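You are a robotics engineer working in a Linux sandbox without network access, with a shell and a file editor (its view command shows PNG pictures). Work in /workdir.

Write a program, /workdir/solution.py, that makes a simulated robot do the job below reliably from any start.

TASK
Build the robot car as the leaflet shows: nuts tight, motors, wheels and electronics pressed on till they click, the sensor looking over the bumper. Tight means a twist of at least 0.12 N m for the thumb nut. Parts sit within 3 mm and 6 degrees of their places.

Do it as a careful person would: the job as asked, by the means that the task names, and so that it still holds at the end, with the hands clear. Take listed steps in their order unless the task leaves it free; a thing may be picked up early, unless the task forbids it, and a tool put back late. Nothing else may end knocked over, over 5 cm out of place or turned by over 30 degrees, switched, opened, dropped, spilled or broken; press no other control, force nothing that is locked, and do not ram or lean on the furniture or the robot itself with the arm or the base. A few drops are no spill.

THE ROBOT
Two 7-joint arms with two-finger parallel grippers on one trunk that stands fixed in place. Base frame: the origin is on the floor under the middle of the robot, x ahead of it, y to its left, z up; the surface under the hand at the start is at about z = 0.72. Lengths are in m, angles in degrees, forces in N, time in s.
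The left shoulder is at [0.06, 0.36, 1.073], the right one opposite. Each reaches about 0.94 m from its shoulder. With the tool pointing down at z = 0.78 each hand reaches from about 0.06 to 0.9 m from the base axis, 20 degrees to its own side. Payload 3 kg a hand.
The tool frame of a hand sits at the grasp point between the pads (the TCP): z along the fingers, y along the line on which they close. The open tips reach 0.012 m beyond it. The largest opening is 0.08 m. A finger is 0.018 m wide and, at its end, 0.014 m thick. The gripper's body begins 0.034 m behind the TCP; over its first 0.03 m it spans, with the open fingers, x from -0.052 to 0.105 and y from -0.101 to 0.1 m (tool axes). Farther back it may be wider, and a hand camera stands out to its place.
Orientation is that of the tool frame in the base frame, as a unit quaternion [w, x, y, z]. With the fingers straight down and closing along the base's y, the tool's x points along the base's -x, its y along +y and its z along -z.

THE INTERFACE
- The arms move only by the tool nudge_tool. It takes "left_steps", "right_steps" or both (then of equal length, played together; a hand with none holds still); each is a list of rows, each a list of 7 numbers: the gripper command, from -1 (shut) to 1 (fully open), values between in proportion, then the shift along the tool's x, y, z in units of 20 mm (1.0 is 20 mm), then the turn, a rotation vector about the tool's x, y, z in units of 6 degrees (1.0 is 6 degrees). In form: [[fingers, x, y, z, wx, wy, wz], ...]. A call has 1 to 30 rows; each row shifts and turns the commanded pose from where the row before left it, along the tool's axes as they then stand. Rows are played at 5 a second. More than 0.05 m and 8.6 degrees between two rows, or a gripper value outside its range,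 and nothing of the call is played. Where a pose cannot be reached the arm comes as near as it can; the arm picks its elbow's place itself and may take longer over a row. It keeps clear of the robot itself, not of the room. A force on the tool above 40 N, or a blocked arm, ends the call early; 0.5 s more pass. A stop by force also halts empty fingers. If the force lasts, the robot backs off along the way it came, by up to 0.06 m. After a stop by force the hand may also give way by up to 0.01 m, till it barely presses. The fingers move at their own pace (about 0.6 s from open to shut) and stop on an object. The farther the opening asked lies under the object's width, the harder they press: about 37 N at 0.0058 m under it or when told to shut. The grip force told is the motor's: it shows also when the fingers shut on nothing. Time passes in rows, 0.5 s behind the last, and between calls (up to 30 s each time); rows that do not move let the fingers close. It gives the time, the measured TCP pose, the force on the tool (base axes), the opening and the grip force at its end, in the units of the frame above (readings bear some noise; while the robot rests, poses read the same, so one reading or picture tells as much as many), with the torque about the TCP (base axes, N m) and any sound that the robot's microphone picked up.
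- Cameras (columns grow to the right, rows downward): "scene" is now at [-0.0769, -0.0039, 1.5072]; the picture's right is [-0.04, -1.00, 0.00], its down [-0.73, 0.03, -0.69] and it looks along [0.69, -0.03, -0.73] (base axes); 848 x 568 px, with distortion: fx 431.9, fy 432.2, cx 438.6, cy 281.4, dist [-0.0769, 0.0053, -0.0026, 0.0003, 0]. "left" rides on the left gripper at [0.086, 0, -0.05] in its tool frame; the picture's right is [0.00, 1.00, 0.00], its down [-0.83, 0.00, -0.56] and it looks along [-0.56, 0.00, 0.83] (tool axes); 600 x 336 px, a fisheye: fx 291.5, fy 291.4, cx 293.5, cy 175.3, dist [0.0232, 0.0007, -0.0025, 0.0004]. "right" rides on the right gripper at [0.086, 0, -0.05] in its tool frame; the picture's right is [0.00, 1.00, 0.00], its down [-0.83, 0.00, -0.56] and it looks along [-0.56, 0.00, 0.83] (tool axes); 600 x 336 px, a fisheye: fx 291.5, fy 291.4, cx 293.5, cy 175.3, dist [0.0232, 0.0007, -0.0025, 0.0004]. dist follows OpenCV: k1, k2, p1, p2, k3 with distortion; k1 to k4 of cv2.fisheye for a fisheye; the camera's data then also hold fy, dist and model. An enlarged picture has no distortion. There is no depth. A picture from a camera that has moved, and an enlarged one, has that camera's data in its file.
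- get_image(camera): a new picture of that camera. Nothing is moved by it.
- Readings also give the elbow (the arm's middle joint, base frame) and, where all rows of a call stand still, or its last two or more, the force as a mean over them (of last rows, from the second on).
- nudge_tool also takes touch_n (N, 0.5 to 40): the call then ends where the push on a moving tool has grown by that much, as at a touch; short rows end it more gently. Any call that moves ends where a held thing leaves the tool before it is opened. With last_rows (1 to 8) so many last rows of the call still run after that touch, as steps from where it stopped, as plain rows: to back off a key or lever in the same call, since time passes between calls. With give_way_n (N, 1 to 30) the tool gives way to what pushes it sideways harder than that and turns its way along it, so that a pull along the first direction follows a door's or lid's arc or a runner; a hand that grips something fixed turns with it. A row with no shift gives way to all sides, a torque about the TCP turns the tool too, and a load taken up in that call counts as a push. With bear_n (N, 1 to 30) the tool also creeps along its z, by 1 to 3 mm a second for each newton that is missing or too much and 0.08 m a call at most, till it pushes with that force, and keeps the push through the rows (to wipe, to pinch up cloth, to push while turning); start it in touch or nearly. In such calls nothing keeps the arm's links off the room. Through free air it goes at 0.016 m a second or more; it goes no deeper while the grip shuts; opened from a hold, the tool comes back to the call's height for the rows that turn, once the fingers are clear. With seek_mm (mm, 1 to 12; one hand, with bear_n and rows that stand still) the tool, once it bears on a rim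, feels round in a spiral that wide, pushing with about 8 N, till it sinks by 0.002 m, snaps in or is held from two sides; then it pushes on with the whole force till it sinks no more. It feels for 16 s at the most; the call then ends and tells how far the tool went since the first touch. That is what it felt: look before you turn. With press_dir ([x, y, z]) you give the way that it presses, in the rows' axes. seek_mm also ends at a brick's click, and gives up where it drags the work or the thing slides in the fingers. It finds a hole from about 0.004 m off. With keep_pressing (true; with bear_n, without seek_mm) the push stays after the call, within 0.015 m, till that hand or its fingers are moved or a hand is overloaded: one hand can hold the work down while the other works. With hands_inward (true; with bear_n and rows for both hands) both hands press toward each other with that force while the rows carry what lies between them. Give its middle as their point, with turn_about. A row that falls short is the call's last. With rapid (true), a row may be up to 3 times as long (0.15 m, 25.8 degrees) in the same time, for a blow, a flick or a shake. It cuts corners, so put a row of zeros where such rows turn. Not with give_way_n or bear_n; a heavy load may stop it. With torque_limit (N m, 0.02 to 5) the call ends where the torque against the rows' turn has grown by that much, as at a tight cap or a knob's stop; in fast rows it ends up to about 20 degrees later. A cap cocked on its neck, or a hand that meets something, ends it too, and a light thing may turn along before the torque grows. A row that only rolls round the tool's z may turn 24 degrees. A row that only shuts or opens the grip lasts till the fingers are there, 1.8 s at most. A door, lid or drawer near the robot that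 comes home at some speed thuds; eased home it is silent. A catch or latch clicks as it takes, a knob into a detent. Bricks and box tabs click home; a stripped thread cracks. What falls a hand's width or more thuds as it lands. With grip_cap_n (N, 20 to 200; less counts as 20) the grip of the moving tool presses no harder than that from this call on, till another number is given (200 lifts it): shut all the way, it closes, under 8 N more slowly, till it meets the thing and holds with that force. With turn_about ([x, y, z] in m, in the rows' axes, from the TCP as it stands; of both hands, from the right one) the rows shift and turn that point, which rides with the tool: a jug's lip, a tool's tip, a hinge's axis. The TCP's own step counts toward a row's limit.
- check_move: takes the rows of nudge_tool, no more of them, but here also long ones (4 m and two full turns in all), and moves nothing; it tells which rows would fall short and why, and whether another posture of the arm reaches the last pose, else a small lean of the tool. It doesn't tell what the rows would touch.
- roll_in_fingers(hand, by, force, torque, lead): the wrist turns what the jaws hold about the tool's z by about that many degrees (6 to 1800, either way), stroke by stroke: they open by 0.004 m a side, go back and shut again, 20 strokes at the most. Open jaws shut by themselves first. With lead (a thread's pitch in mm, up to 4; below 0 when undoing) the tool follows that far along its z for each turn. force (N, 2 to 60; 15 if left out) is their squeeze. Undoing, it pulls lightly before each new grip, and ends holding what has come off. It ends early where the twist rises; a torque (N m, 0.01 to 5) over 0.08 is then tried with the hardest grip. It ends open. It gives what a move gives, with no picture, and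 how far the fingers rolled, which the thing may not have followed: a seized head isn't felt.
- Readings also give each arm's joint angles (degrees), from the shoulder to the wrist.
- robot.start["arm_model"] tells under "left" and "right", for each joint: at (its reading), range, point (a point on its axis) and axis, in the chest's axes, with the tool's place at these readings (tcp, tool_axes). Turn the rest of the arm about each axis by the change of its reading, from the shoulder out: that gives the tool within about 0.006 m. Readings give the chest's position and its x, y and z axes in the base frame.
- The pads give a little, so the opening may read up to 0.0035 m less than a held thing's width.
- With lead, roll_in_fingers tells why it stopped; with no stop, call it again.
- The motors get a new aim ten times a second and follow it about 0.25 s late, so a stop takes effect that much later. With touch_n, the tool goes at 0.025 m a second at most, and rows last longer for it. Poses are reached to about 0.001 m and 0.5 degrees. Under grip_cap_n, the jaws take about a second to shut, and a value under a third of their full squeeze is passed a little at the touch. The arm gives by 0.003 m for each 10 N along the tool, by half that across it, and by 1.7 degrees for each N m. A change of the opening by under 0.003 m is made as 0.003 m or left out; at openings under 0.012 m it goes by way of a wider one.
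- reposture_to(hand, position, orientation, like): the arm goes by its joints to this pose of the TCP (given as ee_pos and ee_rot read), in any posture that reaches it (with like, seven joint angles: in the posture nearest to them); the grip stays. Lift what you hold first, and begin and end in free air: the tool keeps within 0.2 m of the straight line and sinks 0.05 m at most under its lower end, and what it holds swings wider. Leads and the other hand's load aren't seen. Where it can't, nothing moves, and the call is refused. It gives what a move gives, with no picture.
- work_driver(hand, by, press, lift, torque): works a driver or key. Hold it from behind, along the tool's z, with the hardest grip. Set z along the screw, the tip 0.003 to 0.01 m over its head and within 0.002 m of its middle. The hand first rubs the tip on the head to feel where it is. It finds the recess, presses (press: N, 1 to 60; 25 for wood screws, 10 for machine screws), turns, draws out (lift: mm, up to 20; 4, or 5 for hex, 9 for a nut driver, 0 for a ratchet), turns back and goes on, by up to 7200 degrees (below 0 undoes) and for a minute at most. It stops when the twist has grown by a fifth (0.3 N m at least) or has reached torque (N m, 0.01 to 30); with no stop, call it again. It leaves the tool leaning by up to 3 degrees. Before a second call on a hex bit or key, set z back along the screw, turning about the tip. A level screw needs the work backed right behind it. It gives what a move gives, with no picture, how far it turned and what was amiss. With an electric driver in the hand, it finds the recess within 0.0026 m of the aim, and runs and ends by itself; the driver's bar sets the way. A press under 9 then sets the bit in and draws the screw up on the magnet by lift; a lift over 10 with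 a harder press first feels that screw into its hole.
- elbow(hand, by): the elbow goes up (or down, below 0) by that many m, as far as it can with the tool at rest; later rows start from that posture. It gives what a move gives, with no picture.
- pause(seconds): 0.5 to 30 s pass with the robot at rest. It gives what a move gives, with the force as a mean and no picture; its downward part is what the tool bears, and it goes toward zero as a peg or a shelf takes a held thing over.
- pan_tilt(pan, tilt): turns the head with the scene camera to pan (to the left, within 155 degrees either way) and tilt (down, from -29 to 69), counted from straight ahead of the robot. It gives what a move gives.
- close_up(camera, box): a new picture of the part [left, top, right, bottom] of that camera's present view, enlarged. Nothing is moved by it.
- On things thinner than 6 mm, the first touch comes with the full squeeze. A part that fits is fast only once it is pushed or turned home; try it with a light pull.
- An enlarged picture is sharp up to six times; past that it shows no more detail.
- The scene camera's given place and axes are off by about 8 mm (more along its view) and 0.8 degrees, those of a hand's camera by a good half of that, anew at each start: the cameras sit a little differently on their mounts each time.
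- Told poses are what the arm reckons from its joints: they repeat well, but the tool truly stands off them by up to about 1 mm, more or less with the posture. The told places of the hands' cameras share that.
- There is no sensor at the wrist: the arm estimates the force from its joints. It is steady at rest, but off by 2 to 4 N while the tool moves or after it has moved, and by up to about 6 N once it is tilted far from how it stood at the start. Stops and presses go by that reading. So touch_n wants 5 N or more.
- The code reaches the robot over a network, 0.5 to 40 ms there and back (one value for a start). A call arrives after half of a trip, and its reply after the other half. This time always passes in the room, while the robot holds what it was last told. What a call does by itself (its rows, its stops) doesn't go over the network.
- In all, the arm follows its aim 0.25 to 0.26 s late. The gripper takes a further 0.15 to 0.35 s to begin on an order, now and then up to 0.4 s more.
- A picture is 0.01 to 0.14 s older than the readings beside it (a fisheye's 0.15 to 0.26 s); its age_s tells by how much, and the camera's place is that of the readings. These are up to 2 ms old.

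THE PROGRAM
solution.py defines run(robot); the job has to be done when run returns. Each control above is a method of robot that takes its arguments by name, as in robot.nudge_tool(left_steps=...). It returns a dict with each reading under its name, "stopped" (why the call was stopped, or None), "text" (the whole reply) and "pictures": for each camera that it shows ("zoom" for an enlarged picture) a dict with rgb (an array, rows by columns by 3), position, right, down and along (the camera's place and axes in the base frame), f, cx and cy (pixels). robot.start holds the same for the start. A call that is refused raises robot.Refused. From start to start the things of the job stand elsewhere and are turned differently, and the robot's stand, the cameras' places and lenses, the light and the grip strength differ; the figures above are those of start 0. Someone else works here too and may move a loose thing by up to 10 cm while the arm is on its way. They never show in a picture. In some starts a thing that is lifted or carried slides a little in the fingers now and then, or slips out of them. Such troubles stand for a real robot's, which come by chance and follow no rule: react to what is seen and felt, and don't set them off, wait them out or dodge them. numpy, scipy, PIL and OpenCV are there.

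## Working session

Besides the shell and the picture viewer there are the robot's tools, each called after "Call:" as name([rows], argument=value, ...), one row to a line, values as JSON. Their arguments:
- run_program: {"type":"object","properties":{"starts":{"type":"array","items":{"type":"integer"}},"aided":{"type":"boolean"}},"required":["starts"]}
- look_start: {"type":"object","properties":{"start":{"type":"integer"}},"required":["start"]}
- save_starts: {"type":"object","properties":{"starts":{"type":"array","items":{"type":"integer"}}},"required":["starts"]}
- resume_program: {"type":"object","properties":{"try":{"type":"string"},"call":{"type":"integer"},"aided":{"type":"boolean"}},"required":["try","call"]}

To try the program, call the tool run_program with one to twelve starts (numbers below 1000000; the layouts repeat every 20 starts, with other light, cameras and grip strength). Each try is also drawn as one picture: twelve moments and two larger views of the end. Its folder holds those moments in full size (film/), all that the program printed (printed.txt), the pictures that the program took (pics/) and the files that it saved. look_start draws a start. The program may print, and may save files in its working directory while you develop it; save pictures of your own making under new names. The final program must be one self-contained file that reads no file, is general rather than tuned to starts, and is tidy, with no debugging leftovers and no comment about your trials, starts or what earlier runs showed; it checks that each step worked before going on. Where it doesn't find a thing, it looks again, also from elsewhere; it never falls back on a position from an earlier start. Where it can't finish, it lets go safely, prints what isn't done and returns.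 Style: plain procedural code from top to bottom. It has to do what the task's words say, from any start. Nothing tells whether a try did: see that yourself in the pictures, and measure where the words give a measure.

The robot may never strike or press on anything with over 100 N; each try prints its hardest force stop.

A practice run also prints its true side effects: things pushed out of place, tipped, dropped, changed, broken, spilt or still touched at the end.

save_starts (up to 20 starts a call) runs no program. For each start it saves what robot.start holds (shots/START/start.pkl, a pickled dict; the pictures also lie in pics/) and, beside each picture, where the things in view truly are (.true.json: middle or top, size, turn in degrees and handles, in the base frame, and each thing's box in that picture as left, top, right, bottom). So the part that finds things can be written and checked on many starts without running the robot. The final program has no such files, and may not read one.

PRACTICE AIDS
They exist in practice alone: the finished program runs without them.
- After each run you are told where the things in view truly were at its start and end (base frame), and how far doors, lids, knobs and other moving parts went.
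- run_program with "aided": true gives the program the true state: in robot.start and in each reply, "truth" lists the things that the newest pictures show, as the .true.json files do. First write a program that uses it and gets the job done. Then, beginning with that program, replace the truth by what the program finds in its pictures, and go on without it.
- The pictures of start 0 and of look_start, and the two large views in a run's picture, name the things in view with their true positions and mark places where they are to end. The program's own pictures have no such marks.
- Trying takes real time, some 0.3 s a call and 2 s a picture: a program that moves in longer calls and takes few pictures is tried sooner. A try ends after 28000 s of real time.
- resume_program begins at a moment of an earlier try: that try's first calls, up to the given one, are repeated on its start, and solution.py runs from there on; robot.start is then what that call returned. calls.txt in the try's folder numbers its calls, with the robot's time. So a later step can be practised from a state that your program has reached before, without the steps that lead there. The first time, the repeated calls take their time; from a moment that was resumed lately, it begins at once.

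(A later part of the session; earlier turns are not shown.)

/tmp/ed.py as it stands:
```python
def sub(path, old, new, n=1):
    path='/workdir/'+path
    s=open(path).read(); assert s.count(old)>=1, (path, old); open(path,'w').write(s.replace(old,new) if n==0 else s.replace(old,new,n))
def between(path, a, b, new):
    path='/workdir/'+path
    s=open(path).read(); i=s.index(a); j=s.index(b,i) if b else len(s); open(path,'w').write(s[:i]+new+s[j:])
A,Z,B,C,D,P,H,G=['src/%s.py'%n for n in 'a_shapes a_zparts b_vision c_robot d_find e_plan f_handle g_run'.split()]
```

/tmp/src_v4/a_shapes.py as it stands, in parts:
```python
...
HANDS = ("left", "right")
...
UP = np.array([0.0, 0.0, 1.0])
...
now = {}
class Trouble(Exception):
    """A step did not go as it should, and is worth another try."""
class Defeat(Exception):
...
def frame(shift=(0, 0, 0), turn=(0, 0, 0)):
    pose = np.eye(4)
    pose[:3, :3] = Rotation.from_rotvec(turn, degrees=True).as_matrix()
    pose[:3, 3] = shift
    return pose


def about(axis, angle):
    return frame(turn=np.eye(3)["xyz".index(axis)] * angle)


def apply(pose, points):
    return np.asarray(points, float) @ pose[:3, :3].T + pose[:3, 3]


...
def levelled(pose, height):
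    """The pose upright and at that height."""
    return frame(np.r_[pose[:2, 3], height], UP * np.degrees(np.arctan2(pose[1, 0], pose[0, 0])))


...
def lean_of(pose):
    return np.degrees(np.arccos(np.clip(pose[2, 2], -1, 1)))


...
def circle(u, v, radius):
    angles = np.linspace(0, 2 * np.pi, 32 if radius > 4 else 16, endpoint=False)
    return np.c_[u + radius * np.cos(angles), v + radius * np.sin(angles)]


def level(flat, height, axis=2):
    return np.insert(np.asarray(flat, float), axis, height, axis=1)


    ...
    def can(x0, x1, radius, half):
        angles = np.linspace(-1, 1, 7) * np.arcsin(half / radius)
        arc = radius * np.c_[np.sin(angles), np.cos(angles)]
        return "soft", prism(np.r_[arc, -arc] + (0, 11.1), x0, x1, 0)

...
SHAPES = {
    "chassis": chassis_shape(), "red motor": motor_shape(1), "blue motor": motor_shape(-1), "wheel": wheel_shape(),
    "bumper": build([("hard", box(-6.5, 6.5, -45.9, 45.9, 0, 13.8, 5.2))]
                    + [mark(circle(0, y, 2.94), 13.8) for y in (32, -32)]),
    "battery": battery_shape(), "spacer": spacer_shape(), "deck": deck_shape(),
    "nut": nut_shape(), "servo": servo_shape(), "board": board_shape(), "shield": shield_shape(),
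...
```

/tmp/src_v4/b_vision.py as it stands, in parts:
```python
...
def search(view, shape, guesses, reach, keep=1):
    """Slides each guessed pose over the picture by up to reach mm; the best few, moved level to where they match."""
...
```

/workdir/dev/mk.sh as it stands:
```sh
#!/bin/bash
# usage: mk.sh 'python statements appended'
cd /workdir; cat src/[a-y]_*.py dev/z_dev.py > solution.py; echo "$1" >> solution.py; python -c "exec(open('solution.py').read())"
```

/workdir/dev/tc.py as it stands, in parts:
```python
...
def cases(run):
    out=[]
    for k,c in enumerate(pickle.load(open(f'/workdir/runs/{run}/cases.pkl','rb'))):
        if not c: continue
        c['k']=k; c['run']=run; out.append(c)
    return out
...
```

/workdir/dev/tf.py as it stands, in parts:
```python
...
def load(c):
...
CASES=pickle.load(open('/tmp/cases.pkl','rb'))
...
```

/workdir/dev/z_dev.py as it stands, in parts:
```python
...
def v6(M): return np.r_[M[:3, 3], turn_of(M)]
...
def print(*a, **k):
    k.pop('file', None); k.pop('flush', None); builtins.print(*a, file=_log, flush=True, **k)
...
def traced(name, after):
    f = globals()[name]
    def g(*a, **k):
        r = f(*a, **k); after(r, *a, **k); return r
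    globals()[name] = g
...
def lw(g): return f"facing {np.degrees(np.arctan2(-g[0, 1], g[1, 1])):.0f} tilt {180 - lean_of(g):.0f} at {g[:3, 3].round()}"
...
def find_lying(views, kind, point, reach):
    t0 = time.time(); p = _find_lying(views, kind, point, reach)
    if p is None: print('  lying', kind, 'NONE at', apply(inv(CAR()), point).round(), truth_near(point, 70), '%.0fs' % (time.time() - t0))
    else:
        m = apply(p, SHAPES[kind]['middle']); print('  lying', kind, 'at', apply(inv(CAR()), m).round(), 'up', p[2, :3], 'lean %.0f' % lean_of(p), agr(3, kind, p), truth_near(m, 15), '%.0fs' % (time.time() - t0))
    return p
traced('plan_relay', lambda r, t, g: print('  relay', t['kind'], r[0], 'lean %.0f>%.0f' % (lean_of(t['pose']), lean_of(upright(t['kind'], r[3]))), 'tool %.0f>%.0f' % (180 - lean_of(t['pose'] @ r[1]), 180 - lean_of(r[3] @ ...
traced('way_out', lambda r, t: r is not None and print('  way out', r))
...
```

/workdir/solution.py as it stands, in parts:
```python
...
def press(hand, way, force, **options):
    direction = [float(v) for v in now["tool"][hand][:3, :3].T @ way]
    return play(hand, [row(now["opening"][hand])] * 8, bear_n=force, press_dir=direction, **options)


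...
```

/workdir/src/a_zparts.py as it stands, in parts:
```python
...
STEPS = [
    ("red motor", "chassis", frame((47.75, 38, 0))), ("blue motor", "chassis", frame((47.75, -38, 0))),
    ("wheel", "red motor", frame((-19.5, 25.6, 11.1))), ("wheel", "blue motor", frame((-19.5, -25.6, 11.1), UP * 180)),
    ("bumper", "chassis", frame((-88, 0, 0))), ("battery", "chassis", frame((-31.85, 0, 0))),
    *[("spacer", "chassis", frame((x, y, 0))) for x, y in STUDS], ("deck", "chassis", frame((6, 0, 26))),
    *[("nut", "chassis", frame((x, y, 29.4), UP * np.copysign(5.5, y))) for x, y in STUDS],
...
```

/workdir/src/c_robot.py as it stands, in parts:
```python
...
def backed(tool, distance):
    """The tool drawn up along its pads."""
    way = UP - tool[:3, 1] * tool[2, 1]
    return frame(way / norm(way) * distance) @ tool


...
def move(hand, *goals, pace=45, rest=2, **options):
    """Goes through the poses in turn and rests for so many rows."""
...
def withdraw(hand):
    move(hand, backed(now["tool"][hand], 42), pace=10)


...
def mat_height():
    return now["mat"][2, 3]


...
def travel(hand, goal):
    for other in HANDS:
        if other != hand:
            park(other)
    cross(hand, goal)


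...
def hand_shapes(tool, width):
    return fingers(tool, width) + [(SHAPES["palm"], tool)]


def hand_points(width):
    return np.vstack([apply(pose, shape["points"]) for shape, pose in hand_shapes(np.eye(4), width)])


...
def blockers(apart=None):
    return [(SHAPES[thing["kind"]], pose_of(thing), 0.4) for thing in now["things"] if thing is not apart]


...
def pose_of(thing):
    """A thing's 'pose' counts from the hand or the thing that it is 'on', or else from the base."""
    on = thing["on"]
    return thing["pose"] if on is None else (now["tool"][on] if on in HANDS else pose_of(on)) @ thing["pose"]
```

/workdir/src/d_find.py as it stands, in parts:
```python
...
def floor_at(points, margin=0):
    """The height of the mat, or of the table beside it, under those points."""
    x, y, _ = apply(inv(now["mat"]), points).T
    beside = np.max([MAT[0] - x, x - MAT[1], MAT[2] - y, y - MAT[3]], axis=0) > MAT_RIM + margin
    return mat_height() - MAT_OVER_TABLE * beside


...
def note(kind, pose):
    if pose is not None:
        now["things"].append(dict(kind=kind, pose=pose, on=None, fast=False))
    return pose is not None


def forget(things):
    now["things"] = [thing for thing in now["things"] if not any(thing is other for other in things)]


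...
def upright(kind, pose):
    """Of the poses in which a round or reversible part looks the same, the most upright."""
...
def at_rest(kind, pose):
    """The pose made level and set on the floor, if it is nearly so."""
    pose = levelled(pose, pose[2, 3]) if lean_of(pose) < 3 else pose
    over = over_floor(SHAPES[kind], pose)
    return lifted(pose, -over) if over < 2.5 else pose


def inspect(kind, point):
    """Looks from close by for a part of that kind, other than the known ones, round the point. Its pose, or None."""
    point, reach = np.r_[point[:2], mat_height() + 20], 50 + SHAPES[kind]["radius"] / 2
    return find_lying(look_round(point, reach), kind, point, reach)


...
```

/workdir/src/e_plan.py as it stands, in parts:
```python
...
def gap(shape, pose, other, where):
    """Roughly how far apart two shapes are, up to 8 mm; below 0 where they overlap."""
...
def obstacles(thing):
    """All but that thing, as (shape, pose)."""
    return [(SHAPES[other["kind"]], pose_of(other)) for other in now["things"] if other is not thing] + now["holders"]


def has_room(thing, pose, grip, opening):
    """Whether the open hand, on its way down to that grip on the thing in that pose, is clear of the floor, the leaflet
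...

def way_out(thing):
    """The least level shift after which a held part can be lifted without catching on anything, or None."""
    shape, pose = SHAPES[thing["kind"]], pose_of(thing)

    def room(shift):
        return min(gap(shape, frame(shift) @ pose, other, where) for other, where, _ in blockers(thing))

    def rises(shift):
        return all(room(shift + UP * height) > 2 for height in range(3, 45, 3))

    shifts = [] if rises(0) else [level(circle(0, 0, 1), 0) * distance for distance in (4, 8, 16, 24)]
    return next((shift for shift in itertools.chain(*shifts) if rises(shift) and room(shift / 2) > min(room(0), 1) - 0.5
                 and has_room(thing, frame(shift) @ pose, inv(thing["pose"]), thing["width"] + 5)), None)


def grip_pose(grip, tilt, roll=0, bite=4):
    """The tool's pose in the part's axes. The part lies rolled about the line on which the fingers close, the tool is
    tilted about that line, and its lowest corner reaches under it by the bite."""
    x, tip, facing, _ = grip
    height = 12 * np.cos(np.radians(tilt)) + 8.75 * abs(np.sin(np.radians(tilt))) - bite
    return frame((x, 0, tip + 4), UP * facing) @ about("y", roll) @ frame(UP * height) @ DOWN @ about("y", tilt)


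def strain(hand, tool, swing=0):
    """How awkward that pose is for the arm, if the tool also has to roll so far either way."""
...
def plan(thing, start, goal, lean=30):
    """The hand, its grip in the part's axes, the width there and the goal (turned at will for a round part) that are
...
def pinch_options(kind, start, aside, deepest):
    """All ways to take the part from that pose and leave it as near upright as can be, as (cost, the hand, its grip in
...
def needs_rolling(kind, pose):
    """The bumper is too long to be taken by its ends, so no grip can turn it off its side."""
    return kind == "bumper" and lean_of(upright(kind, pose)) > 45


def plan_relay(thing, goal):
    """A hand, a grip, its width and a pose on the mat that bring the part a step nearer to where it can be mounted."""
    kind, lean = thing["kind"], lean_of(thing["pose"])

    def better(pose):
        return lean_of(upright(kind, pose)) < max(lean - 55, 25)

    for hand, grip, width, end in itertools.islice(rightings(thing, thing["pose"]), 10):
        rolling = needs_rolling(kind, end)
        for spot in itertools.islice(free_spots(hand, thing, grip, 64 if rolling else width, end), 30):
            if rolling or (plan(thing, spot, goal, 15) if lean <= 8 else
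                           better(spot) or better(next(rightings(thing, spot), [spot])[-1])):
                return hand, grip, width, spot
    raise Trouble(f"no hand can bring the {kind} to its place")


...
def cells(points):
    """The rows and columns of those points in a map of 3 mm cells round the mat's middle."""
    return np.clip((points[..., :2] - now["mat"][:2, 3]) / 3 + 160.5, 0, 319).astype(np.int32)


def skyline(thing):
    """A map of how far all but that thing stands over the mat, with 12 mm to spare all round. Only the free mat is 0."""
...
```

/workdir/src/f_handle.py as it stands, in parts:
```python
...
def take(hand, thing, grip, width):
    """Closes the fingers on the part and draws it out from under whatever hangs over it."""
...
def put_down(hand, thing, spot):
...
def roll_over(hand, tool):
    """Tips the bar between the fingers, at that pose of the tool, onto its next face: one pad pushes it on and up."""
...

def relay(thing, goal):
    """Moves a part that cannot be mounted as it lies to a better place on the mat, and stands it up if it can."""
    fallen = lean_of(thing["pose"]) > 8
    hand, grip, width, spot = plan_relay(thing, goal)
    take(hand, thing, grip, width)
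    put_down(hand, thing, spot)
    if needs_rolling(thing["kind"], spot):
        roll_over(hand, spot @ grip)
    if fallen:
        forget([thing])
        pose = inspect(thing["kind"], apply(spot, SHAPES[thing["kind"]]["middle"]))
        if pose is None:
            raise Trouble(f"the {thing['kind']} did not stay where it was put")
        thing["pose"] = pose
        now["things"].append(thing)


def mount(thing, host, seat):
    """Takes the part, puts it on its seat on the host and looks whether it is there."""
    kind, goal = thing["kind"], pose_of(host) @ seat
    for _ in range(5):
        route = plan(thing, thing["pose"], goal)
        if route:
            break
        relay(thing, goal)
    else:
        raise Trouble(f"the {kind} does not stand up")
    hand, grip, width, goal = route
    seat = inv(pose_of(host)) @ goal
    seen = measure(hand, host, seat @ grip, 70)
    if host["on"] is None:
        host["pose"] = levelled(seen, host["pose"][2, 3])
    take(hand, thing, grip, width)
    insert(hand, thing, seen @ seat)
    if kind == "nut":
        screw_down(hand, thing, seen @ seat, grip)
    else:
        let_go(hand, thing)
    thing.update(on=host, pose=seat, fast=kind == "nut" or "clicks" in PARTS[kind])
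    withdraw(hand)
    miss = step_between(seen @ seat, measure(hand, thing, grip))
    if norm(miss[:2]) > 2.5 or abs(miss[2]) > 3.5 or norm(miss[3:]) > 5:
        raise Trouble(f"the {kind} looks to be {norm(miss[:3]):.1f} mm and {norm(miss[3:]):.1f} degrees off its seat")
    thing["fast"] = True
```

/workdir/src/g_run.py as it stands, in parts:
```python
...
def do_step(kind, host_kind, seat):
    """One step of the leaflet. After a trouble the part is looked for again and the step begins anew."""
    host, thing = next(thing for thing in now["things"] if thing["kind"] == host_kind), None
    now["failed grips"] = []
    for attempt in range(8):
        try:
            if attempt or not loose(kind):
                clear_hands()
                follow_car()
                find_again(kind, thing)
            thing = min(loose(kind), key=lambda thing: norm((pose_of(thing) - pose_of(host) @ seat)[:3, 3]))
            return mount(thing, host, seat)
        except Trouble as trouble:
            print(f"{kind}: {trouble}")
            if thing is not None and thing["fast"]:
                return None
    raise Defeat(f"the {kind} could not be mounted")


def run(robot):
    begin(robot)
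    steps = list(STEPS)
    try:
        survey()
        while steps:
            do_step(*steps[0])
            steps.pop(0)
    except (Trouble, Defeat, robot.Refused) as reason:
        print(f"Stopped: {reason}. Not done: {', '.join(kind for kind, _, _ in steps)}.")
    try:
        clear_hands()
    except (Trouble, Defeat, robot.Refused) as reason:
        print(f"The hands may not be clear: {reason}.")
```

```bash
cd /workdir; cat > /tmp/e.py <<'E'
exec(open('/tmp/ed.py').read())
between(P,'def way_out(','def grip_pose(','''def room_round(thing, shift, others):
    """How far the shifted thing is from the nearest of those shapes."""
    return min(gap(SHAPES[thing["kind"]], frame(shift) @ pose_of(thing), *other[:2]) for other in others)


def way_out(thing):
    """The least level shift after which a held part can be lifted without catching on anything, or None."""
    others, grip = blockers(thing), inv(thing["pose"])
    least = min(room_round(thing, 0, others), 1) - 0.5

    def rises(shift):
        return all(room_round(thing, shift + UP * height, others) > 2 for height in range(3, 45, 3))

    shifts = [] if rises(0) else np.vstack([level(circle(0, 0, 1), 0) * distance for distance in (4, 8, 16, 24)])
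    return next((shift for shift in shifts if rises(shift) and room_round(thing, shift / 2, others) > least
                 and has_room(thing, frame(shift) @ pose_of(thing), grip, thing["width"] + 5)), None)


''')
sub(P,'''    """A hand, a grip, its width and a pose on the mat that bring the part a step nearer to where it can be mounted."""
''','''    """A hand, a grip, its width and a pose on the mat that bring the part a step nearer to where it can be mounted;
    None if there are none."""
''')
sub(P,'''    raise Trouble(f"no hand can bring the {kind} to its place")
''','''    return None


def plan_shove(thing):
    """For a part that the fingers cannot get round: a hand, the pose in which its shut fingertips stand behind the
    part, and the shift by which they push it to a roomier place."""
    pose, others, crowding = thing["pose"], obstacles(thing), cv2.GaussianBlur(skyline(thing), (0, 0), 15)
    points, shares = apply(pose, SHAPES[thing["kind"]]["points"]), np.linspace(0, 1, 8)
    foot, least = np.r_[points[:, :2].mean(0), points[:, 2].min()], min(room_round(thing, 0, others), 2) - 0.7
    options = []
    for angle, distance in itertools.product(range(0, 360, 15), (35, 60, 85)):
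        way = about("z", angle)[:3, 0]
        shift, behind = way * distance, frame(foot + way * (((points - foot) @ way).min() - 19), UP * angle)
        gain = crowding[tuple(cells(foot))] - crowding[tuple(cells(foot + shift))]
        if (gain > 1 and floor_at(points + shift, -10).min() == mat_height()
                and all(room_round(thing, shift * share, others) > least for share in shares)):
            for hand, facing, tilt in itertools.product(HANDS, range(0, 360, 90), range(-40, 41, 20)):
                tool = behind @ grip_pose((0, 2, facing, 0), tilt)
                cost = max(strain(hand, tool), strain(hand, frame(shift) @ tool)) + abs(tilt) / 4 + distance / 10
                options.append((cost - 3 * gain, hand, tool, shift))
    for cost, hand, tool, shift in sorted(options, key=lambda option: option[0]):
        if cost < np.inf and all(has_room(thing, frame(shift * share) @ pose, inv(pose) @ tool, 0) for share in shares):
            return hand, tool, shift
    raise Trouble(f"no hand can bring the {thing['kind']} to its place")
''')
between(H,'def relay(','def mount(','''def shove(thing):
    """Pushes the part along the mat into the open, and gives where it should then be."""
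    hand, tool, shift = plan_shove(thing)
    now["opening"][hand] = 0
    travel(hand, backed(tool, 42))
    if move(hand, tool, frame(shift) @ tool, pace=5, touch_n=8)["stopped"]:
        now["failed grips"].append(tool)
    gone = (now["tool"][hand] - tool)[:3, 3] * (1, 1, 0)
    withdraw(hand)
    return frame(gone) @ thing["pose"]


def relay(thing, goal):
    """Moves a part that cannot be mounted as it lies to a better place on the mat, and stands it up if it can."""
    kind, fallen, route = thing["kind"], lean_of(thing["pose"]) > 8, plan_relay(thing, goal)
    if route:
        hand, grip, width, spot = route
        take(hand, thing, grip, width)
        put_down(hand, thing, spot)
        if needs_rolling(kind, spot):
            roll_over(hand, spot @ grip)
    else:
        thing["pose"] = shove(thing)
    if fallen or not route:
        forget([thing])
        pose = inspect(kind, apply(thing["pose"], SHAPES[kind]["middle"]))
        if pose is None:
            raise Trouble(f"the {kind} did not stay where it was put")
        thing["pose"] = pose
        now["things"].append(thing)


''')
sub('/workdir/dev/z_dev.py',"traced('plan_relay', lambda r, t, g: print(","traced('plan_shove', lambda r, t: print('  shove', t['kind'], r[0], lw(r[1]), 'by', r[2].round()))\ntraced('plan_relay', lambda r, t, g: r and print(")
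E
python /tmp/e.py; cat > dev/ts.py <<'E'
"""Offline: what is planned for the parts found in the collected cases."""
exec(open('/workdir/dev/tf.py').read().split("if __name__")[0])
for c in CASES:
    if not re.search(sys.argv[1],c['name']): continue
    kind,V,point=load(c); cache=f"/tmp/pose_{c['name']}.pkl"; now['failed grips']=[]
    if not os.path.exists(cache): pickle.dump(find_lying(V,kind,point,50+SHAPES[kind]['radius']/2),open(cache,'wb'))
    note(kind,pickle.load(open(cache,'rb'))); t=now['things'][-1]; _,hk,seat=STEPS[c['step']]; goal=pose_of(next(x for x in now['things'] if x['kind']==hk))@seat; car=now['things'][0]['pose']
    for i in range(5):
        t0=time.time(); s=f"{c['name']} {kind} at {v6(inv(car)@t['pose']).round()}"
        if plan(t,t['pose'],goal): print(s,'direct'); break
        r=plan_relay(t,goal)
        if r: print(s,'relay',r[0],'lean %.0f'%lean_of(upright(kind,r[3])),f'{time.time()-t0:.0f}s'); t['pose']=at_rest(kind,upright(kind,r[3])); t['pose']=levelled(t['pose'],mat_height()) if lean_of(t['pose'])<25 else t['pose']; continue
        t1=time.time()
        try: h,tool,shift=plan_shove(t)
        except Trouble as e: print(s,e,f'{t1-t0:.0f}+{time.time()-t1:.0f}s'); break
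        print(s,'shove',h,'tilt %.0f'%(180-lean_of(tool)),shift.round(),f'{t1-t0:.0f}+{time.time()-t1:.0f}s'); t['pose']=frame(shift*.9)@t['pose']
E
(python dev/ts.py '038.73.0250|038.73.0526|038.78.0379' > /tmp/o1.txt 2>&1 & python dev/ts.py '038.78.0590|038.78.0681|037.77.0578' > /tmp/o2.txt 2>&1; wait); cat /tmp/o1.txt /tmp/o2.txt
```

```text
038.73.0250 bumper at [-106.   24.  -28.    0.    0.    2.] shove right tilt 20 [ 9. 34.  0.] 1+4s
038.73.0250 bumper at [-98.  55. -28.   0.   0.   2.] relay right lean 0 1s
038.73.0250 bumper at [-146.  134.  -28.    0.    0.   31.] direct
038.73.0526 servo at [-50.  74. -24. -11. -65. 148.] no hand can bring the servo to its place 1+1s
038.78.0379 nut at [-91.  19.  15.   4.  -3.  97.] direct
037.77.0578 nut at [-111.   18.  -17.  121. -133.    1.] relay right lean 110 1s
037.77.0578 nut at [-145.  111.  -10.  109.  -63.   76.] relay left lean 70 1s
037.77.0578 nut at [-145.  136.  -20.   18.  -68.   26.] relay left lean 0 1s
037.77.0578 nut at [-145.  136.  -28.    0.    0.   90.] direct
038.78.0590 board at [   4. -119.  -28.    0.    0.    0.] shove right tilt 20 [ 82. -22.   0.] 3+1s
038.78.0590 board at [  78. -138.  -28.    0.    0.    0.] direct
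038.78.0681 sensor at [-64. 100. -28.   0.   0.  -1.] shove left tilt 20 [-60.   0.   0.] 4+1s
038.78.0681 sensor at [-118.  100.  -28.    0.    0.   -1.] directTraceback (most recent call last):
  File "/tmp/e.py", line 84, in <module>
    sub('/workdir/dev/z_dev.py',"traced('plan_relay', lambda r, t, g: print(","traced('plan_shove', lambda r, t: print('  shove', t['kind'], r[0], lw(r[1]), 'by', r[2].round()))\ntraced('plan_relay', lambda r, t, g: r and print(")
    ~~~^^^^^^^^^^^^^^^^^^^^^^^^^^^^^^^^^^^^^^^^^^^^^^^^^^^^^^^^^^^^^^^^^^^^^^^^^^^^^^^^^^^^^^^^^^^^^^^^^^^^^^^^^^^^^^^^^^^^^^^^^^^^^^^^^^^^^^^^^^^^^^^^^^^^^^^^^^^^^^^^^^^^^^^^^^^^^^^^^^^^^^^^^^^^^^^^^^^^^^^^^^^^^^^^^^^^^^^^^^^^^^^
  File "<string>", line 3, in sub
FileNotFoundError: [Errno 2] No such file or directory: '/workdir//workdir/dev/z_dev.py'
```

```bash
cd /workdir; python - <<'E'
s=open('dev/z_dev.py').read()
s=s.replace("traced('plan_relay', lambda r, t, g: print(","traced('plan_shove', lambda r, t: print('  shove', t['kind'], r[0], lw(r[1]), 'by', r[2].round()))\ntraced('plan_relay', lambda r, t, g: r and print(")
open('dev/z_dev.py','w').write(s)
E
cat > /tmp/t3.py <<'E'
exec(open('/workdir/dev/tf.py').read().split("if __name__")[0])
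c=next(c for c in CASES if c['name']=='038.73.0526'); kind,V,point=load(c); now['failed grips']=[]
note(kind,pickle.load(open(f"/tmp/pose_{c['name']}.pkl",'rb'))); t=now['things'][-1]; car=now['things'][0]['pose']; print(inv(car)@t['pose'])
def why(thing,pose,grip,opening):
    tool=pose@grip; pts=apply(tool,hand_points(opening)); out=[('floor',(pts[:,2]-floor_at(pts,3)).min())]
    for d in range(0,45,9):
        for i,piece in enumerate(hand_shapes(backed(tool,d),opening)):
            for o in obstacles(thing)+[(SHAPES[thing['kind']],pose)]: out.append((f"{d} {'ffp'[i]} {next(k for k,s in SHAPES.items() if s is o[0])}",gap(*piece,*o)))
    return [(k,round(float(g),1)) for k,g in sorted(out,key=lambda f:f[1])[:2]]
for cost,hand,grip,width,end in sorted(pinch_options(kind,t['pose'],0,4),key=lambda o:o[2][0,2]):
    tool=inv(car)@t['pose']@grip
    if hand=='left' and cost<1e9: print(round(cost),width,tool[:3,2].round(2),why(t,t['pose'],grip,width+10))
pose,others=t['pose'],obstacles(t); print(room_round(t,0,others)); crowding=cv2.GaussianBlur(skyline(t),(0,0),15); foot=apply(pose,SHAPES[kind]['middle'])
for a in range(0,360,30):
    sh=about('z',a)[:3,0]*35; print(a,round(crowding[tuple(cells(foot))]-crowding[tuple(cells(foot+sh))],1),[round(room_round(t,sh*s,others),1) for s in np.linspace(0,1,8)])
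E
python /tmp/t3.py
```

```text
[[ -0.94  -0.24  -0.24 -50.13]
 [  0.34  -0.64  -0.69  74.47]
 [  0.01  -0.73   0.68 -23.88]
 [  0.     0.     0.     1.  ]]Traceback (most recent call last):
  File "/tmp/t3.py", line 12, in <module>
    if hand=='left' and cost<1e9: print(round(cost),width,tool[:3,2].round(2),why(t,t['pose'],grip,width+10))
                                                                              ~~~^^^^^^^^^^^^^^^^^^^^^^^^^^^
  File "/tmp/t3.py", line 8, in why
    for o in obstacles(thing)+[(SHAPES[thing['kind']],pose)]: out.append((f"{d} {'ffp'[i]} {next(k for k,s in SHAPES.items() if s is o[0])}",gap(*piece,*o)))
                                                                                            ~~~~^^^^^^^^^^^^^^^^^^^^^^^^^^^^^^^^^^^^^^^^^^
StopIteration
```

```bash
cd /workdir; sed -i "s/next(k for k,s in SHAPES.items() if s is o\[0\])/next((k for k,s in SHAPES.items() if s is o[0]),'holder')/" /tmp/t3.py; python /tmp/t3.py
```

```text
[[ -0.94  -0.24  -0.24 -50.13]
 [  0.34  -0.64  -0.69  74.47]
 [  0.01  -0.73   0.68 -23.88]
 [  0.     0.     0.     1.  ]]
155 31.6 [-0.24 -0.66 -0.71] [('0 p wheel', -23.6), ('9 p wheel', -19.9)]
152 31.6 [-0.22 -0.6  -0.77] [('0 p wheel', -24.8), ('9 p wheel', -18.3)]
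158 31.6 [-0.26 -0.72 -0.64] [('0 p wheel', -22.8), ('9 p wheel', -20.3)]
149 31.6 [-0.2  -0.54 -0.82] [('0 p wheel', -22.6), ('9 p wheel', -16.8)]
161 31.6 [-0.28 -0.77 -0.57] [('9 p wheel', -20.1), ('0 p wheel', -20.1)]
146 31.6 [-0.18 -0.47 -0.87] [('0 p wheel', -20.8), ('9 p wheel', -14.4)]
84 31.6 [-0.15 -0.4  -0.91] [('0 p wheel', -19.6), ('9 p wheel', -12.6)]
81 31.6 [-0.12 -0.32 -0.94] [('0 p wheel', -17.8), ('9 p wheel', -11.3)]
61 31.6 [-0.1  -0.24 -0.97] [('0 p wheel', -16.8), ('9 p wheel', -10.0)]
58 31.6 [-0.07 -0.16 -0.98] [('0 p wheel', -14.6), ('9 p wheel', -9.6)]
38 31.6 [-0.04 -0.08 -1.  ] [('0 p wheel', -12.8), ('9 p wheel', -7.8)]
35 31.6 [-0.01  0.   -1.  ] [('0 p wheel', -11.6), ('0 p deck', -6.9)]
35 31.6 [ 0.02  0.09 -1.  ] [('0 p deck', -10.1), ('0 p wheel', -8.7)]
35 31.6 [ 0.05  0.17 -0.98] [('0 p deck', -13.6), ('9 p deck', -7.1)]
35 31.6 [ 0.08  0.25 -0.97] [('0 p deck', -16.4), ('9 p deck', -7.8)]
35 31.6 [ 0.11  0.32 -0.94] [('0 p deck', -16.7), ('9 p deck', -8.2)]
35 31.6 [ 0.13  0.4  -0.91] [('0 p deck', -16.6), ('9 p deck', -10.5)]
35 31.6 [ 0.16  0.47 -0.87] [('0 p deck', -16.3), ('0 p chassis', -14.8)]
35 31.6 [ 0.19  0.54 -0.82] [('0 p deck', -15.7), ('0 p chassis', -15.0)]
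36 31.6 [ 0.27  0.77 -0.57] [('0 p deck', -24.9), ('0 p chassis', -23.9)]
35 31.6 [ 0.21  0.61 -0.77] [('0 p deck', -19.9), ('0 p chassis', -16.5)]
33 31.6 [ 0.25  0.72 -0.64] [('0 p deck', -25.0), ('0 p chassis', -24.8)]
31 31.6 [ 0.23  0.67 -0.71] [('0 p deck', -22.5), ('0 p chassis', -21.7)]
31 31.6 [ 0.21  0.61 -0.77] [('0 p deck', -19.9), ('0 p chassis', -16.5)]
31 31.6 [ 0.19  0.54 -0.82] [('0 p deck', -15.7), ('9 p deck', -12.4)]
31 31.6 [ 0.16  0.47 -0.87] [('0 p deck', -16.3), ('9 p deck', -8.5)]
31 31.6 [ 0.13  0.4  -0.91] [('0 p deck', -16.6), ('9 p deck', -8.5)]
31 31.6 [ 0.11  0.32 -0.94] [('0 p deck', -16.7), ('9 p deck', -8.2)]
31 31.6 [ 0.08  0.25 -0.97] [('0 p deck', -16.4), ('0 p chassis', -8.7)]
48 31.6 [ 0.05  0.17 -0.98] [('0 p deck', -13.6), ('9 p deck', -7.1)]
48 31.6 [ 0.02  0.09 -1.  ] [('0 p deck', -10.1), ('0 p wheel', -8.7)]
66 31.6 [-0.01  0.   -1.  ] [('0 p wheel', -11.6), ('0 p deck', -6.9)]
69 31.6 [-0.04 -0.08 -1.  ] [('0 p wheel', -12.8), ('9 p wheel', -7.8)]
83 31.6 [-0.07 -0.16 -0.98] [('0 p wheel', -14.6), ('9 p wheel', -9.6)]
113 31.6 [-0.1  -0.24 -0.97] [('0 p wheel', -16.8), ('9 p wheel', -10.0)]
139 31.6 [-0.12 -0.32 -0.94] [('0 p wheel', -17.8), ('9 p wheel', -11.3)]
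141 31.6 [-0.15 -0.4  -0.91] [('0 p wheel', -19.6), ('9 p wheel', -12.6)]
144 31.6 [-0.18 -0.47 -0.87] [('0 p wheel', -20.8), ('9 p wheel', -14.4)]
159 31.6 [-0.28 -0.77 -0.57] [('floor', -35.5), ('9 p wheel', -20.1)]
147 31.6 [-0.2  -0.54 -0.82] [('0 p wheel', -22.6), ('9 p wheel', -16.8)]
156 31.6 [-0.26 -0.72 -0.64] [('floor', -26.4), ('0 p wheel', -22.8)]
150 31.6 [-0.22 -0.6  -0.77] [('0 p wheel', -24.8), ('9 p wheel', -18.3)]
153 31.6 [-0.24 -0.66 -0.71] [('0 p wheel', -23.6), ('9 p wheel', -19.9)]
0.010132024264049022
0 -8.7 [np.float64(0.0), np.float64(-0.0), np.float64(-0.0), np.float64(-0.0), np.float64(-0.0), np.float64(-0.0), np.float64(-0.0), np.float64(-0.0)]
30 1.3 [np.float64(0.0), np.float64(2.4), np.float64(4.9), np.float64(7.3), np.float64(8.0), np.float64(8.0), np.float64(8.0), np.float64(8.0)]
60 8.9 [np.float64(0.0), np.float64(4.3), np.float64(8.0), np.float64(8.0), np.float64(8.0), np.float64(8.0), np.float64(8.0), np.float64(8.0)]
90 13.8 [np.float64(0.0), np.float64(5.0), np.float64(8.0), np.float64(8.0), np.float64(8.0), np.float64(8.0), np.float64(8.0), np.float64(8.0)]
120 14.5 [np.float64(0.0), np.float64(4.3), np.float64(8.0), np.float64(8.0), np.float64(8.0), np.float64(8.0), np.float64(8.0), np.float64(8.0)]
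150 12.8 [np.float64(0.0), np.float64(2.5), np.float64(5.0), np.float64(7.5), np.float64(8.0), np.float64(8.0), np.float64(8.0), np.float64(8.0)]
180 7.8 [np.float64(0.0), np.float64(0.0), np.float64(0.0), np.float64(0.1), np.float64(0.1), np.float64(0.1), np.float64(-0.7), np.float64(-3.2)]
210 1.4 [np.float64(0.0), np.float64(-1.6), np.float64(-1.7), np.float64(-1.7), np.float64(-1.7), np.float64(-1.7), np.float64(-1.7), np.float64(-1.7)]
240 -5.8 [np.float64(0.0), np.float64(-1.7), np.float64(-1.7), np.float64(-1.7), np.float64(-1.7), np.float64(-1.7), np.float64(-1.7), np.float64(-1.7)]
270 -13.1 [np.float64(0.0), np.float64(-1.7), np.float64(-1.7), np.float64(-1.7), np.float64(-1.7), np.float64(-1.7), np.float64(-1.7), np.float64(-1.7)]
300 -16.6 [np.float64(0.0), np.float64(-1.7), np.float64(-1.7), np.float64(-1.7), np.float64(-1.7), np.float64(-1.7), np.float64(-1.7), np.float64(-1.7)]
330 -15.3 [np.float64(0.0), np.float64(-1.6), np.float64(-1.7), np.float64(-1.7), np.float64(-1.7), np.float64(-1.7), np.float64(-1.7), np.float64(-1.7)]
```

```bash
cd /workdir; cat > /tmp/e.py <<'E'
exec(open('/tmp/ed.py').read())
between(P,'def plan_shove(','# ---------------------------------------------------------------- choosing a way','''def plan_shove(thing):
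    """For a part that the fingers cannot get round: a hand, the pose in which its shut fingertips stand behind the part
    or else over it, whether they are over it, and the shift that brings the part to a roomier place."""
    pose, others, crowding = thing["pose"], obstacles(thing), cv2.GaussianBlur(skyline(thing), (0, 0), 15)
    points, shares = apply(pose, SHAPES[thing["kind"]]["points"]), np.linspace(0, 1, 8)
    foot, least = np.r_[points[:, :2].mean(0), points[:, 2].min()], min(room_round(thing, 0, others), 2) - 0.7
    top = np.r_[foot[:2], points[norm((points - foot)[:, :2], axis=1) < 20, 2].max(initial=foot[2])]
    options = []
    for angle, distance in itertools.product(range(0, 360, 15), (35, 60, 85)):
        way = about("z", angle)[:3, 0]
        shift, behind = way * distance, foot + way * (((points - foot) @ way).min() - 19)
        gain = crowding[tuple(cells(foot))] - crowding[tuple(cells(foot + shift))]
        if (gain > 1 and floor_at(points + shift, -10).min() == mat_height()
                and all(room_round(thing, shift * share, others) > least for share in shares)):
            for over, hand, facing, tilt in itertools.product((0, 1), HANDS, range(0, 360, 90), range(-40, 41, 20)):
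                tool = frame(top if over else behind, UP * angle) @ grip_pose((0, 2, facing, 0), tilt)
                cost = max(strain(hand, tool), strain(hand, frame(shift) @ tool)) + abs(tilt) / 4 + distance / 10
                options.append((cost + 60 * over - 3 * gain, hand, tool, over, shift))
    for cost, hand, tool, over, shift in sorted(options, key=lambda option: option[0]):
        if cost < np.inf and all(has_room(thing, frame(shift * share) @ pose, inv(pose) @ tool, 0) for share in shares):
            return hand, tool, over, shift
    raise Trouble(f"no hand can bring the {thing['kind']} to its place")


''')
between(H,'def shove(','def relay(','''def shove(thing):
    """Pushes or draws the part along the mat into the open, and gives where it should then be."""
    hand, tool, over, shift = plan_shove(thing)
    now["opening"][hand] = 0
    travel(hand, backed(tool, 42))
    if not move(hand, tool, pace=10, touch_n=8)["stopped"]:
        if over:
            press(hand, -UP, 5)
        move(hand, frame(shift) @ now["tool"][hand], pace=5, **(dict(bear_n=5) if over else dict(touch_n=8)))
    gone = (now["tool"][hand] - tool)[:3, 3] * (1, 1, 0)
    now["failed grips"].append(tool)
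    withdraw(hand)
    return frame(gone) @ thing["pose"]


''')
E
python /tmp/e.py; sed -i "s/'by', r\[2\].round()/'over', r[2], 'by', r[3].round()/" dev/z_dev.py; sed -i "s/h,tool,shift=plan_shove/h,tool,over,shift=plan_shove/; s/'shove',h,/'shove',h,over,/" dev/ts.py
(python dev/ts.py '038.73.0250|038.73.0526' > /tmp/o1.txt 2>&1 & python dev/ts.py '038.78.0590|038.78.0681' > /tmp/o2.txt 2>&1; wait); cat /tmp/o1.txt /tmp/o2.txt; tail -5 runs/038*/*78*/solution.py 2>/dev/null; ls runs | tail; tail -4 solution.py
```

```text
038.73.0250 bumper at [-106.   24.  -28.    0.    0.    2.] shove right 0 tilt 20 [ 9. 34.  0.] 1+4s
038.73.0250 bumper at [-98.  55. -28.   0.   0.   2.] relay right lean 0 1s
038.73.0250 bumper at [-146.  134.  -28.    0.    0.   31.] direct
038.73.0526 servo at [-50.  74. -24. -11. -65. 148.] shove left 1 tilt 20 [-22.  82.   0.] 1+2s
038.73.0526 servo at [-70. 148. -24. -11. -65. 148.] relay right lean 0 0s
038.73.0526 servo at [-144.  161.  -28.   -0.   -0. -120.] direct
038.78.0590 board at [   4. -119.  -28.    0.    0.    0.] shove right 0 tilt 20 [ 82. -22.   0.] 5+1s
038.78.0590 board at [  78. -138.  -28.    0.    0.    0.] direct
038.78.0681 sensor at [-64. 100. -28.   0.   0.  -1.] shove left 0 tilt 20 [-60.   0.   0.] 4+1s
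038.78.0681 sensor at [-118.  100.  -28.    0.    0.   -1.] direct
031_start108
031_start109
031_start110
031_start111
035_start76
036_start76
037_start73
037_start77
038_start73
038_start78
def survey():
    _survey(); a=now["things"][0]["pose"][0,3]<600
    SLIPS.update({10:0.5, 13:0.9, 15:0.6, 16:0.5, 17:0.6, 18:0.7} if a else {0:0.7, 2:0.8, 3:0.5, 4:0.8, 15:0.85, 17:0.9, 18:0.4}); SKIP.update((11,12,14) if a else (11,12,13,14))
```

```bash
cd /workdir; dev/mk.sh '_survey = survey
def survey():
    _survey(); a=now["things"][0]["pose"][0,3]<600
    SLIPS.update({15:0.25, 16:0.5, 17:0.4, 18:0.7} if a else {4:0.8, 15:0.85, 16:0.2, 17:0.3, 18:0.3}); SKIP.update((11,12,13,14))'; tail -4 solution.py; awk 'length>120{print FILENAME": "FNR": "length}' src/*.py
```

```text
_survey = survey
def survey():
    _survey(); a=now["things"][0]["pose"][0,3]<600
    SLIPS.update({15:0.25, 16:0.5, 17:0.4, 18:0.7} if a else {4:0.8, 15:0.85, 16:0.2, 17:0.3, 18:0.3}); SKIP.update((11,12,13,14))
src/a_shapes.py: 260: 121
src/a_zparts.py: 27: 136
src/a_zparts.py: 31: 132
src/a_zparts.py: 33: 130
src/a_zparts.py: 40: 126
src/b_vision.py: 200: 121
src/d_find.py: 346: 121
src/e_plan.py: 217: 121
```

Call:
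run_program(starts=[73,78], aided=true)

```text
start 73: the program ran to its end; ended at 1675 s after 684 calls; force stops 2, the hardest at 40 N; side effects: none; picture: runs/039_start73/film.png
truly, at the start (base frame, m): battery pack middle [0.672, 0.245, 0.749], turned -90.0 degrees; bumper bar middle [0.527, 0.215, 0.747], turned -90.0 degrees; upper deck middle [0.595, -0.278, 0.749], turned -90.0 degrees; deck spacer middle [0.672, 0.165, 0.753], turned -90.0 degrees; deck spacer middle [0.642, 0.12, 0.753], turned -90.0 degrees; deck spacer middle [0.612, 0.165, 0.753], turned -90.0 degrees; deck spacer middle [0.582, 0.12, 0.753], turned -90.0 degrees; red banded motor middle [0.762, 0.175, 0.751], turned -90.0 degrees; car wheel middle [0.761, 0.258, 0.773], turned 180.0 degrees; blue banded motor middle [0.762, -0.195, 0.751], turned -90.0 degrees; car wheel middle [0.761, -0.278, 0.773], turned 0.0 degrees; thumb nut middle [0.535, 0.068, 0.745], turned -90.0 degrees; thumb nut middle [0.535, 0.016, 0.745], turned -90.0 degrees; thumb nut middle [0.535, -0.036, 0.745], turned -90.0 degrees; thumb nut middle [0.535, -0.088, 0.745], turned -90.0 degrees; control board middle [0.652, -0.18, 0.752], turned -90.0 degrees
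truly, at the end (base frame, m): battery pack middle [0.65, -0.01, 0.777], turned -90.0 degrees; bumper bar middle [0.594, -0.01, 0.775], turned -90.0 degrees; upper deck middle [0.688, -0.01, 0.803], turned -90.0 degrees; deck spacer middle [0.76, -0.029, 0.781], turned -136.0 degrees; deck spacer middle [0.76, 0.009, 0.781], turned -105.0 degrees; deck spacer middle [0.616, -0.029, 0.781], turned -45.0 degrees; deck spacer middle [0.616, 0.01, 0.781], turned -30.0 degrees; red banded motor middle [0.729, 0.028, 0.779], turned -90.0 degrees; car wheel middle [0.71, 0.055, 0.779], turned 179.0 degrees; blue banded motor middle [0.729, -0.048, 0.779], turned -90.0 degrees; car wheel middle [0.71, -0.074, 0.779], turned 1.0 degrees; thumb nut middle [0.535, 0.068, 0.745], turned -91.0 degrees; thumb nut middle [0.535, 0.016, 0.745], turned -90.0 degrees; thumb nut middle [0.535, -0.036, 0.745], turned -90.0 degrees; thumb nut middle [0.535, -0.088, 0.745], turned -90.0 degrees; control board middle [0.715, -0.01, 0.812], turned -90.0 degrees

start 78: the program ran to its end; ended at 2061 s after 789 calls; force stops 0; side effects: none; picture: runs/039_start78/film.png
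truly, at the start (base frame, m): battery pack middle [0.572, 0.245, 0.749], turned -90.0 degrees; bumper bar middle [0.427, 0.215, 0.747], turned -90.0 degrees; upper deck middle [0.495, -0.278, 0.749], turned -90.0 degrees; deck spacer middle [0.572, 0.165, 0.753], turned -90.0 degrees; deck spacer middle [0.542, 0.12, 0.753], turned -90.0 degrees; deck spacer middle [0.512, 0.165, 0.753], turned -90.0 degrees; deck spacer middle [0.482, 0.12, 0.753], turned -90.0 degrees; red banded motor middle [0.662, 0.175, 0.751], turned -90.0 degrees; car wheel middle [0.661, 0.258, 0.773], turned -180.0 degrees; blue banded motor middle [0.662, -0.195, 0.751], turned -90.0 degrees; car wheel middle [0.661, -0.278, 0.773], turned 0.0 degrees; thumb nut middle [0.435, 0.068, 0.745], turned -90.0 degrees; thumb nut middle [0.435, 0.016, 0.745], turned -90.0 degrees; thumb nut middle [0.435, -0.036, 0.745], turned -90.0 degrees; thumb nut middle [0.435, -0.088, 0.745], turned -90.0 degrees; control board middle [0.552, -0.18, 0.752], turned -90.0 degrees
truly, at the end (base frame, m): battery pack middle [0.551, -0.015, 0.777], turned -90.0 degrees; bumper bar middle [0.495, -0.015, 0.775], turned -90.0 degrees; upper deck middle [0.589, -0.015, 0.803], turned -90.0 degrees; deck spacer middle [0.661, -0.034, 0.781], turned -121.0 degrees; deck spacer middle [0.661, 0.004, 0.781], turned -90.0 degrees; deck spacer middle [0.517, -0.034, 0.781], turned -30.0 degrees; deck spacer middle [0.517, 0.004, 0.781], turned -28.0 degrees; red banded motor middle [0.63, 0.023, 0.779], turned -90.0 degrees; car wheel middle [0.611, 0.05, 0.779], turned 180.0 degrees; blue banded motor middle [0.63, -0.053, 0.779], turned -90.0 degrees; car wheel middle [0.61, -0.079, 0.779], turned 0.0 degrees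; thumb nut middle [0.436, 0.065, 0.745], turned -90.0 degrees; thumb nut middle [0.436, 0.013, 0.745], turned -90.0 degrees; thumb nut middle [0.436, -0.039, 0.745], turned -90.0 degrees; thumb nut middle [0.436, -0.091, 0.745], turned -90.0 degrees; control board middle [0.615, -0.016, 0.812], turned -90.0 degrees
```

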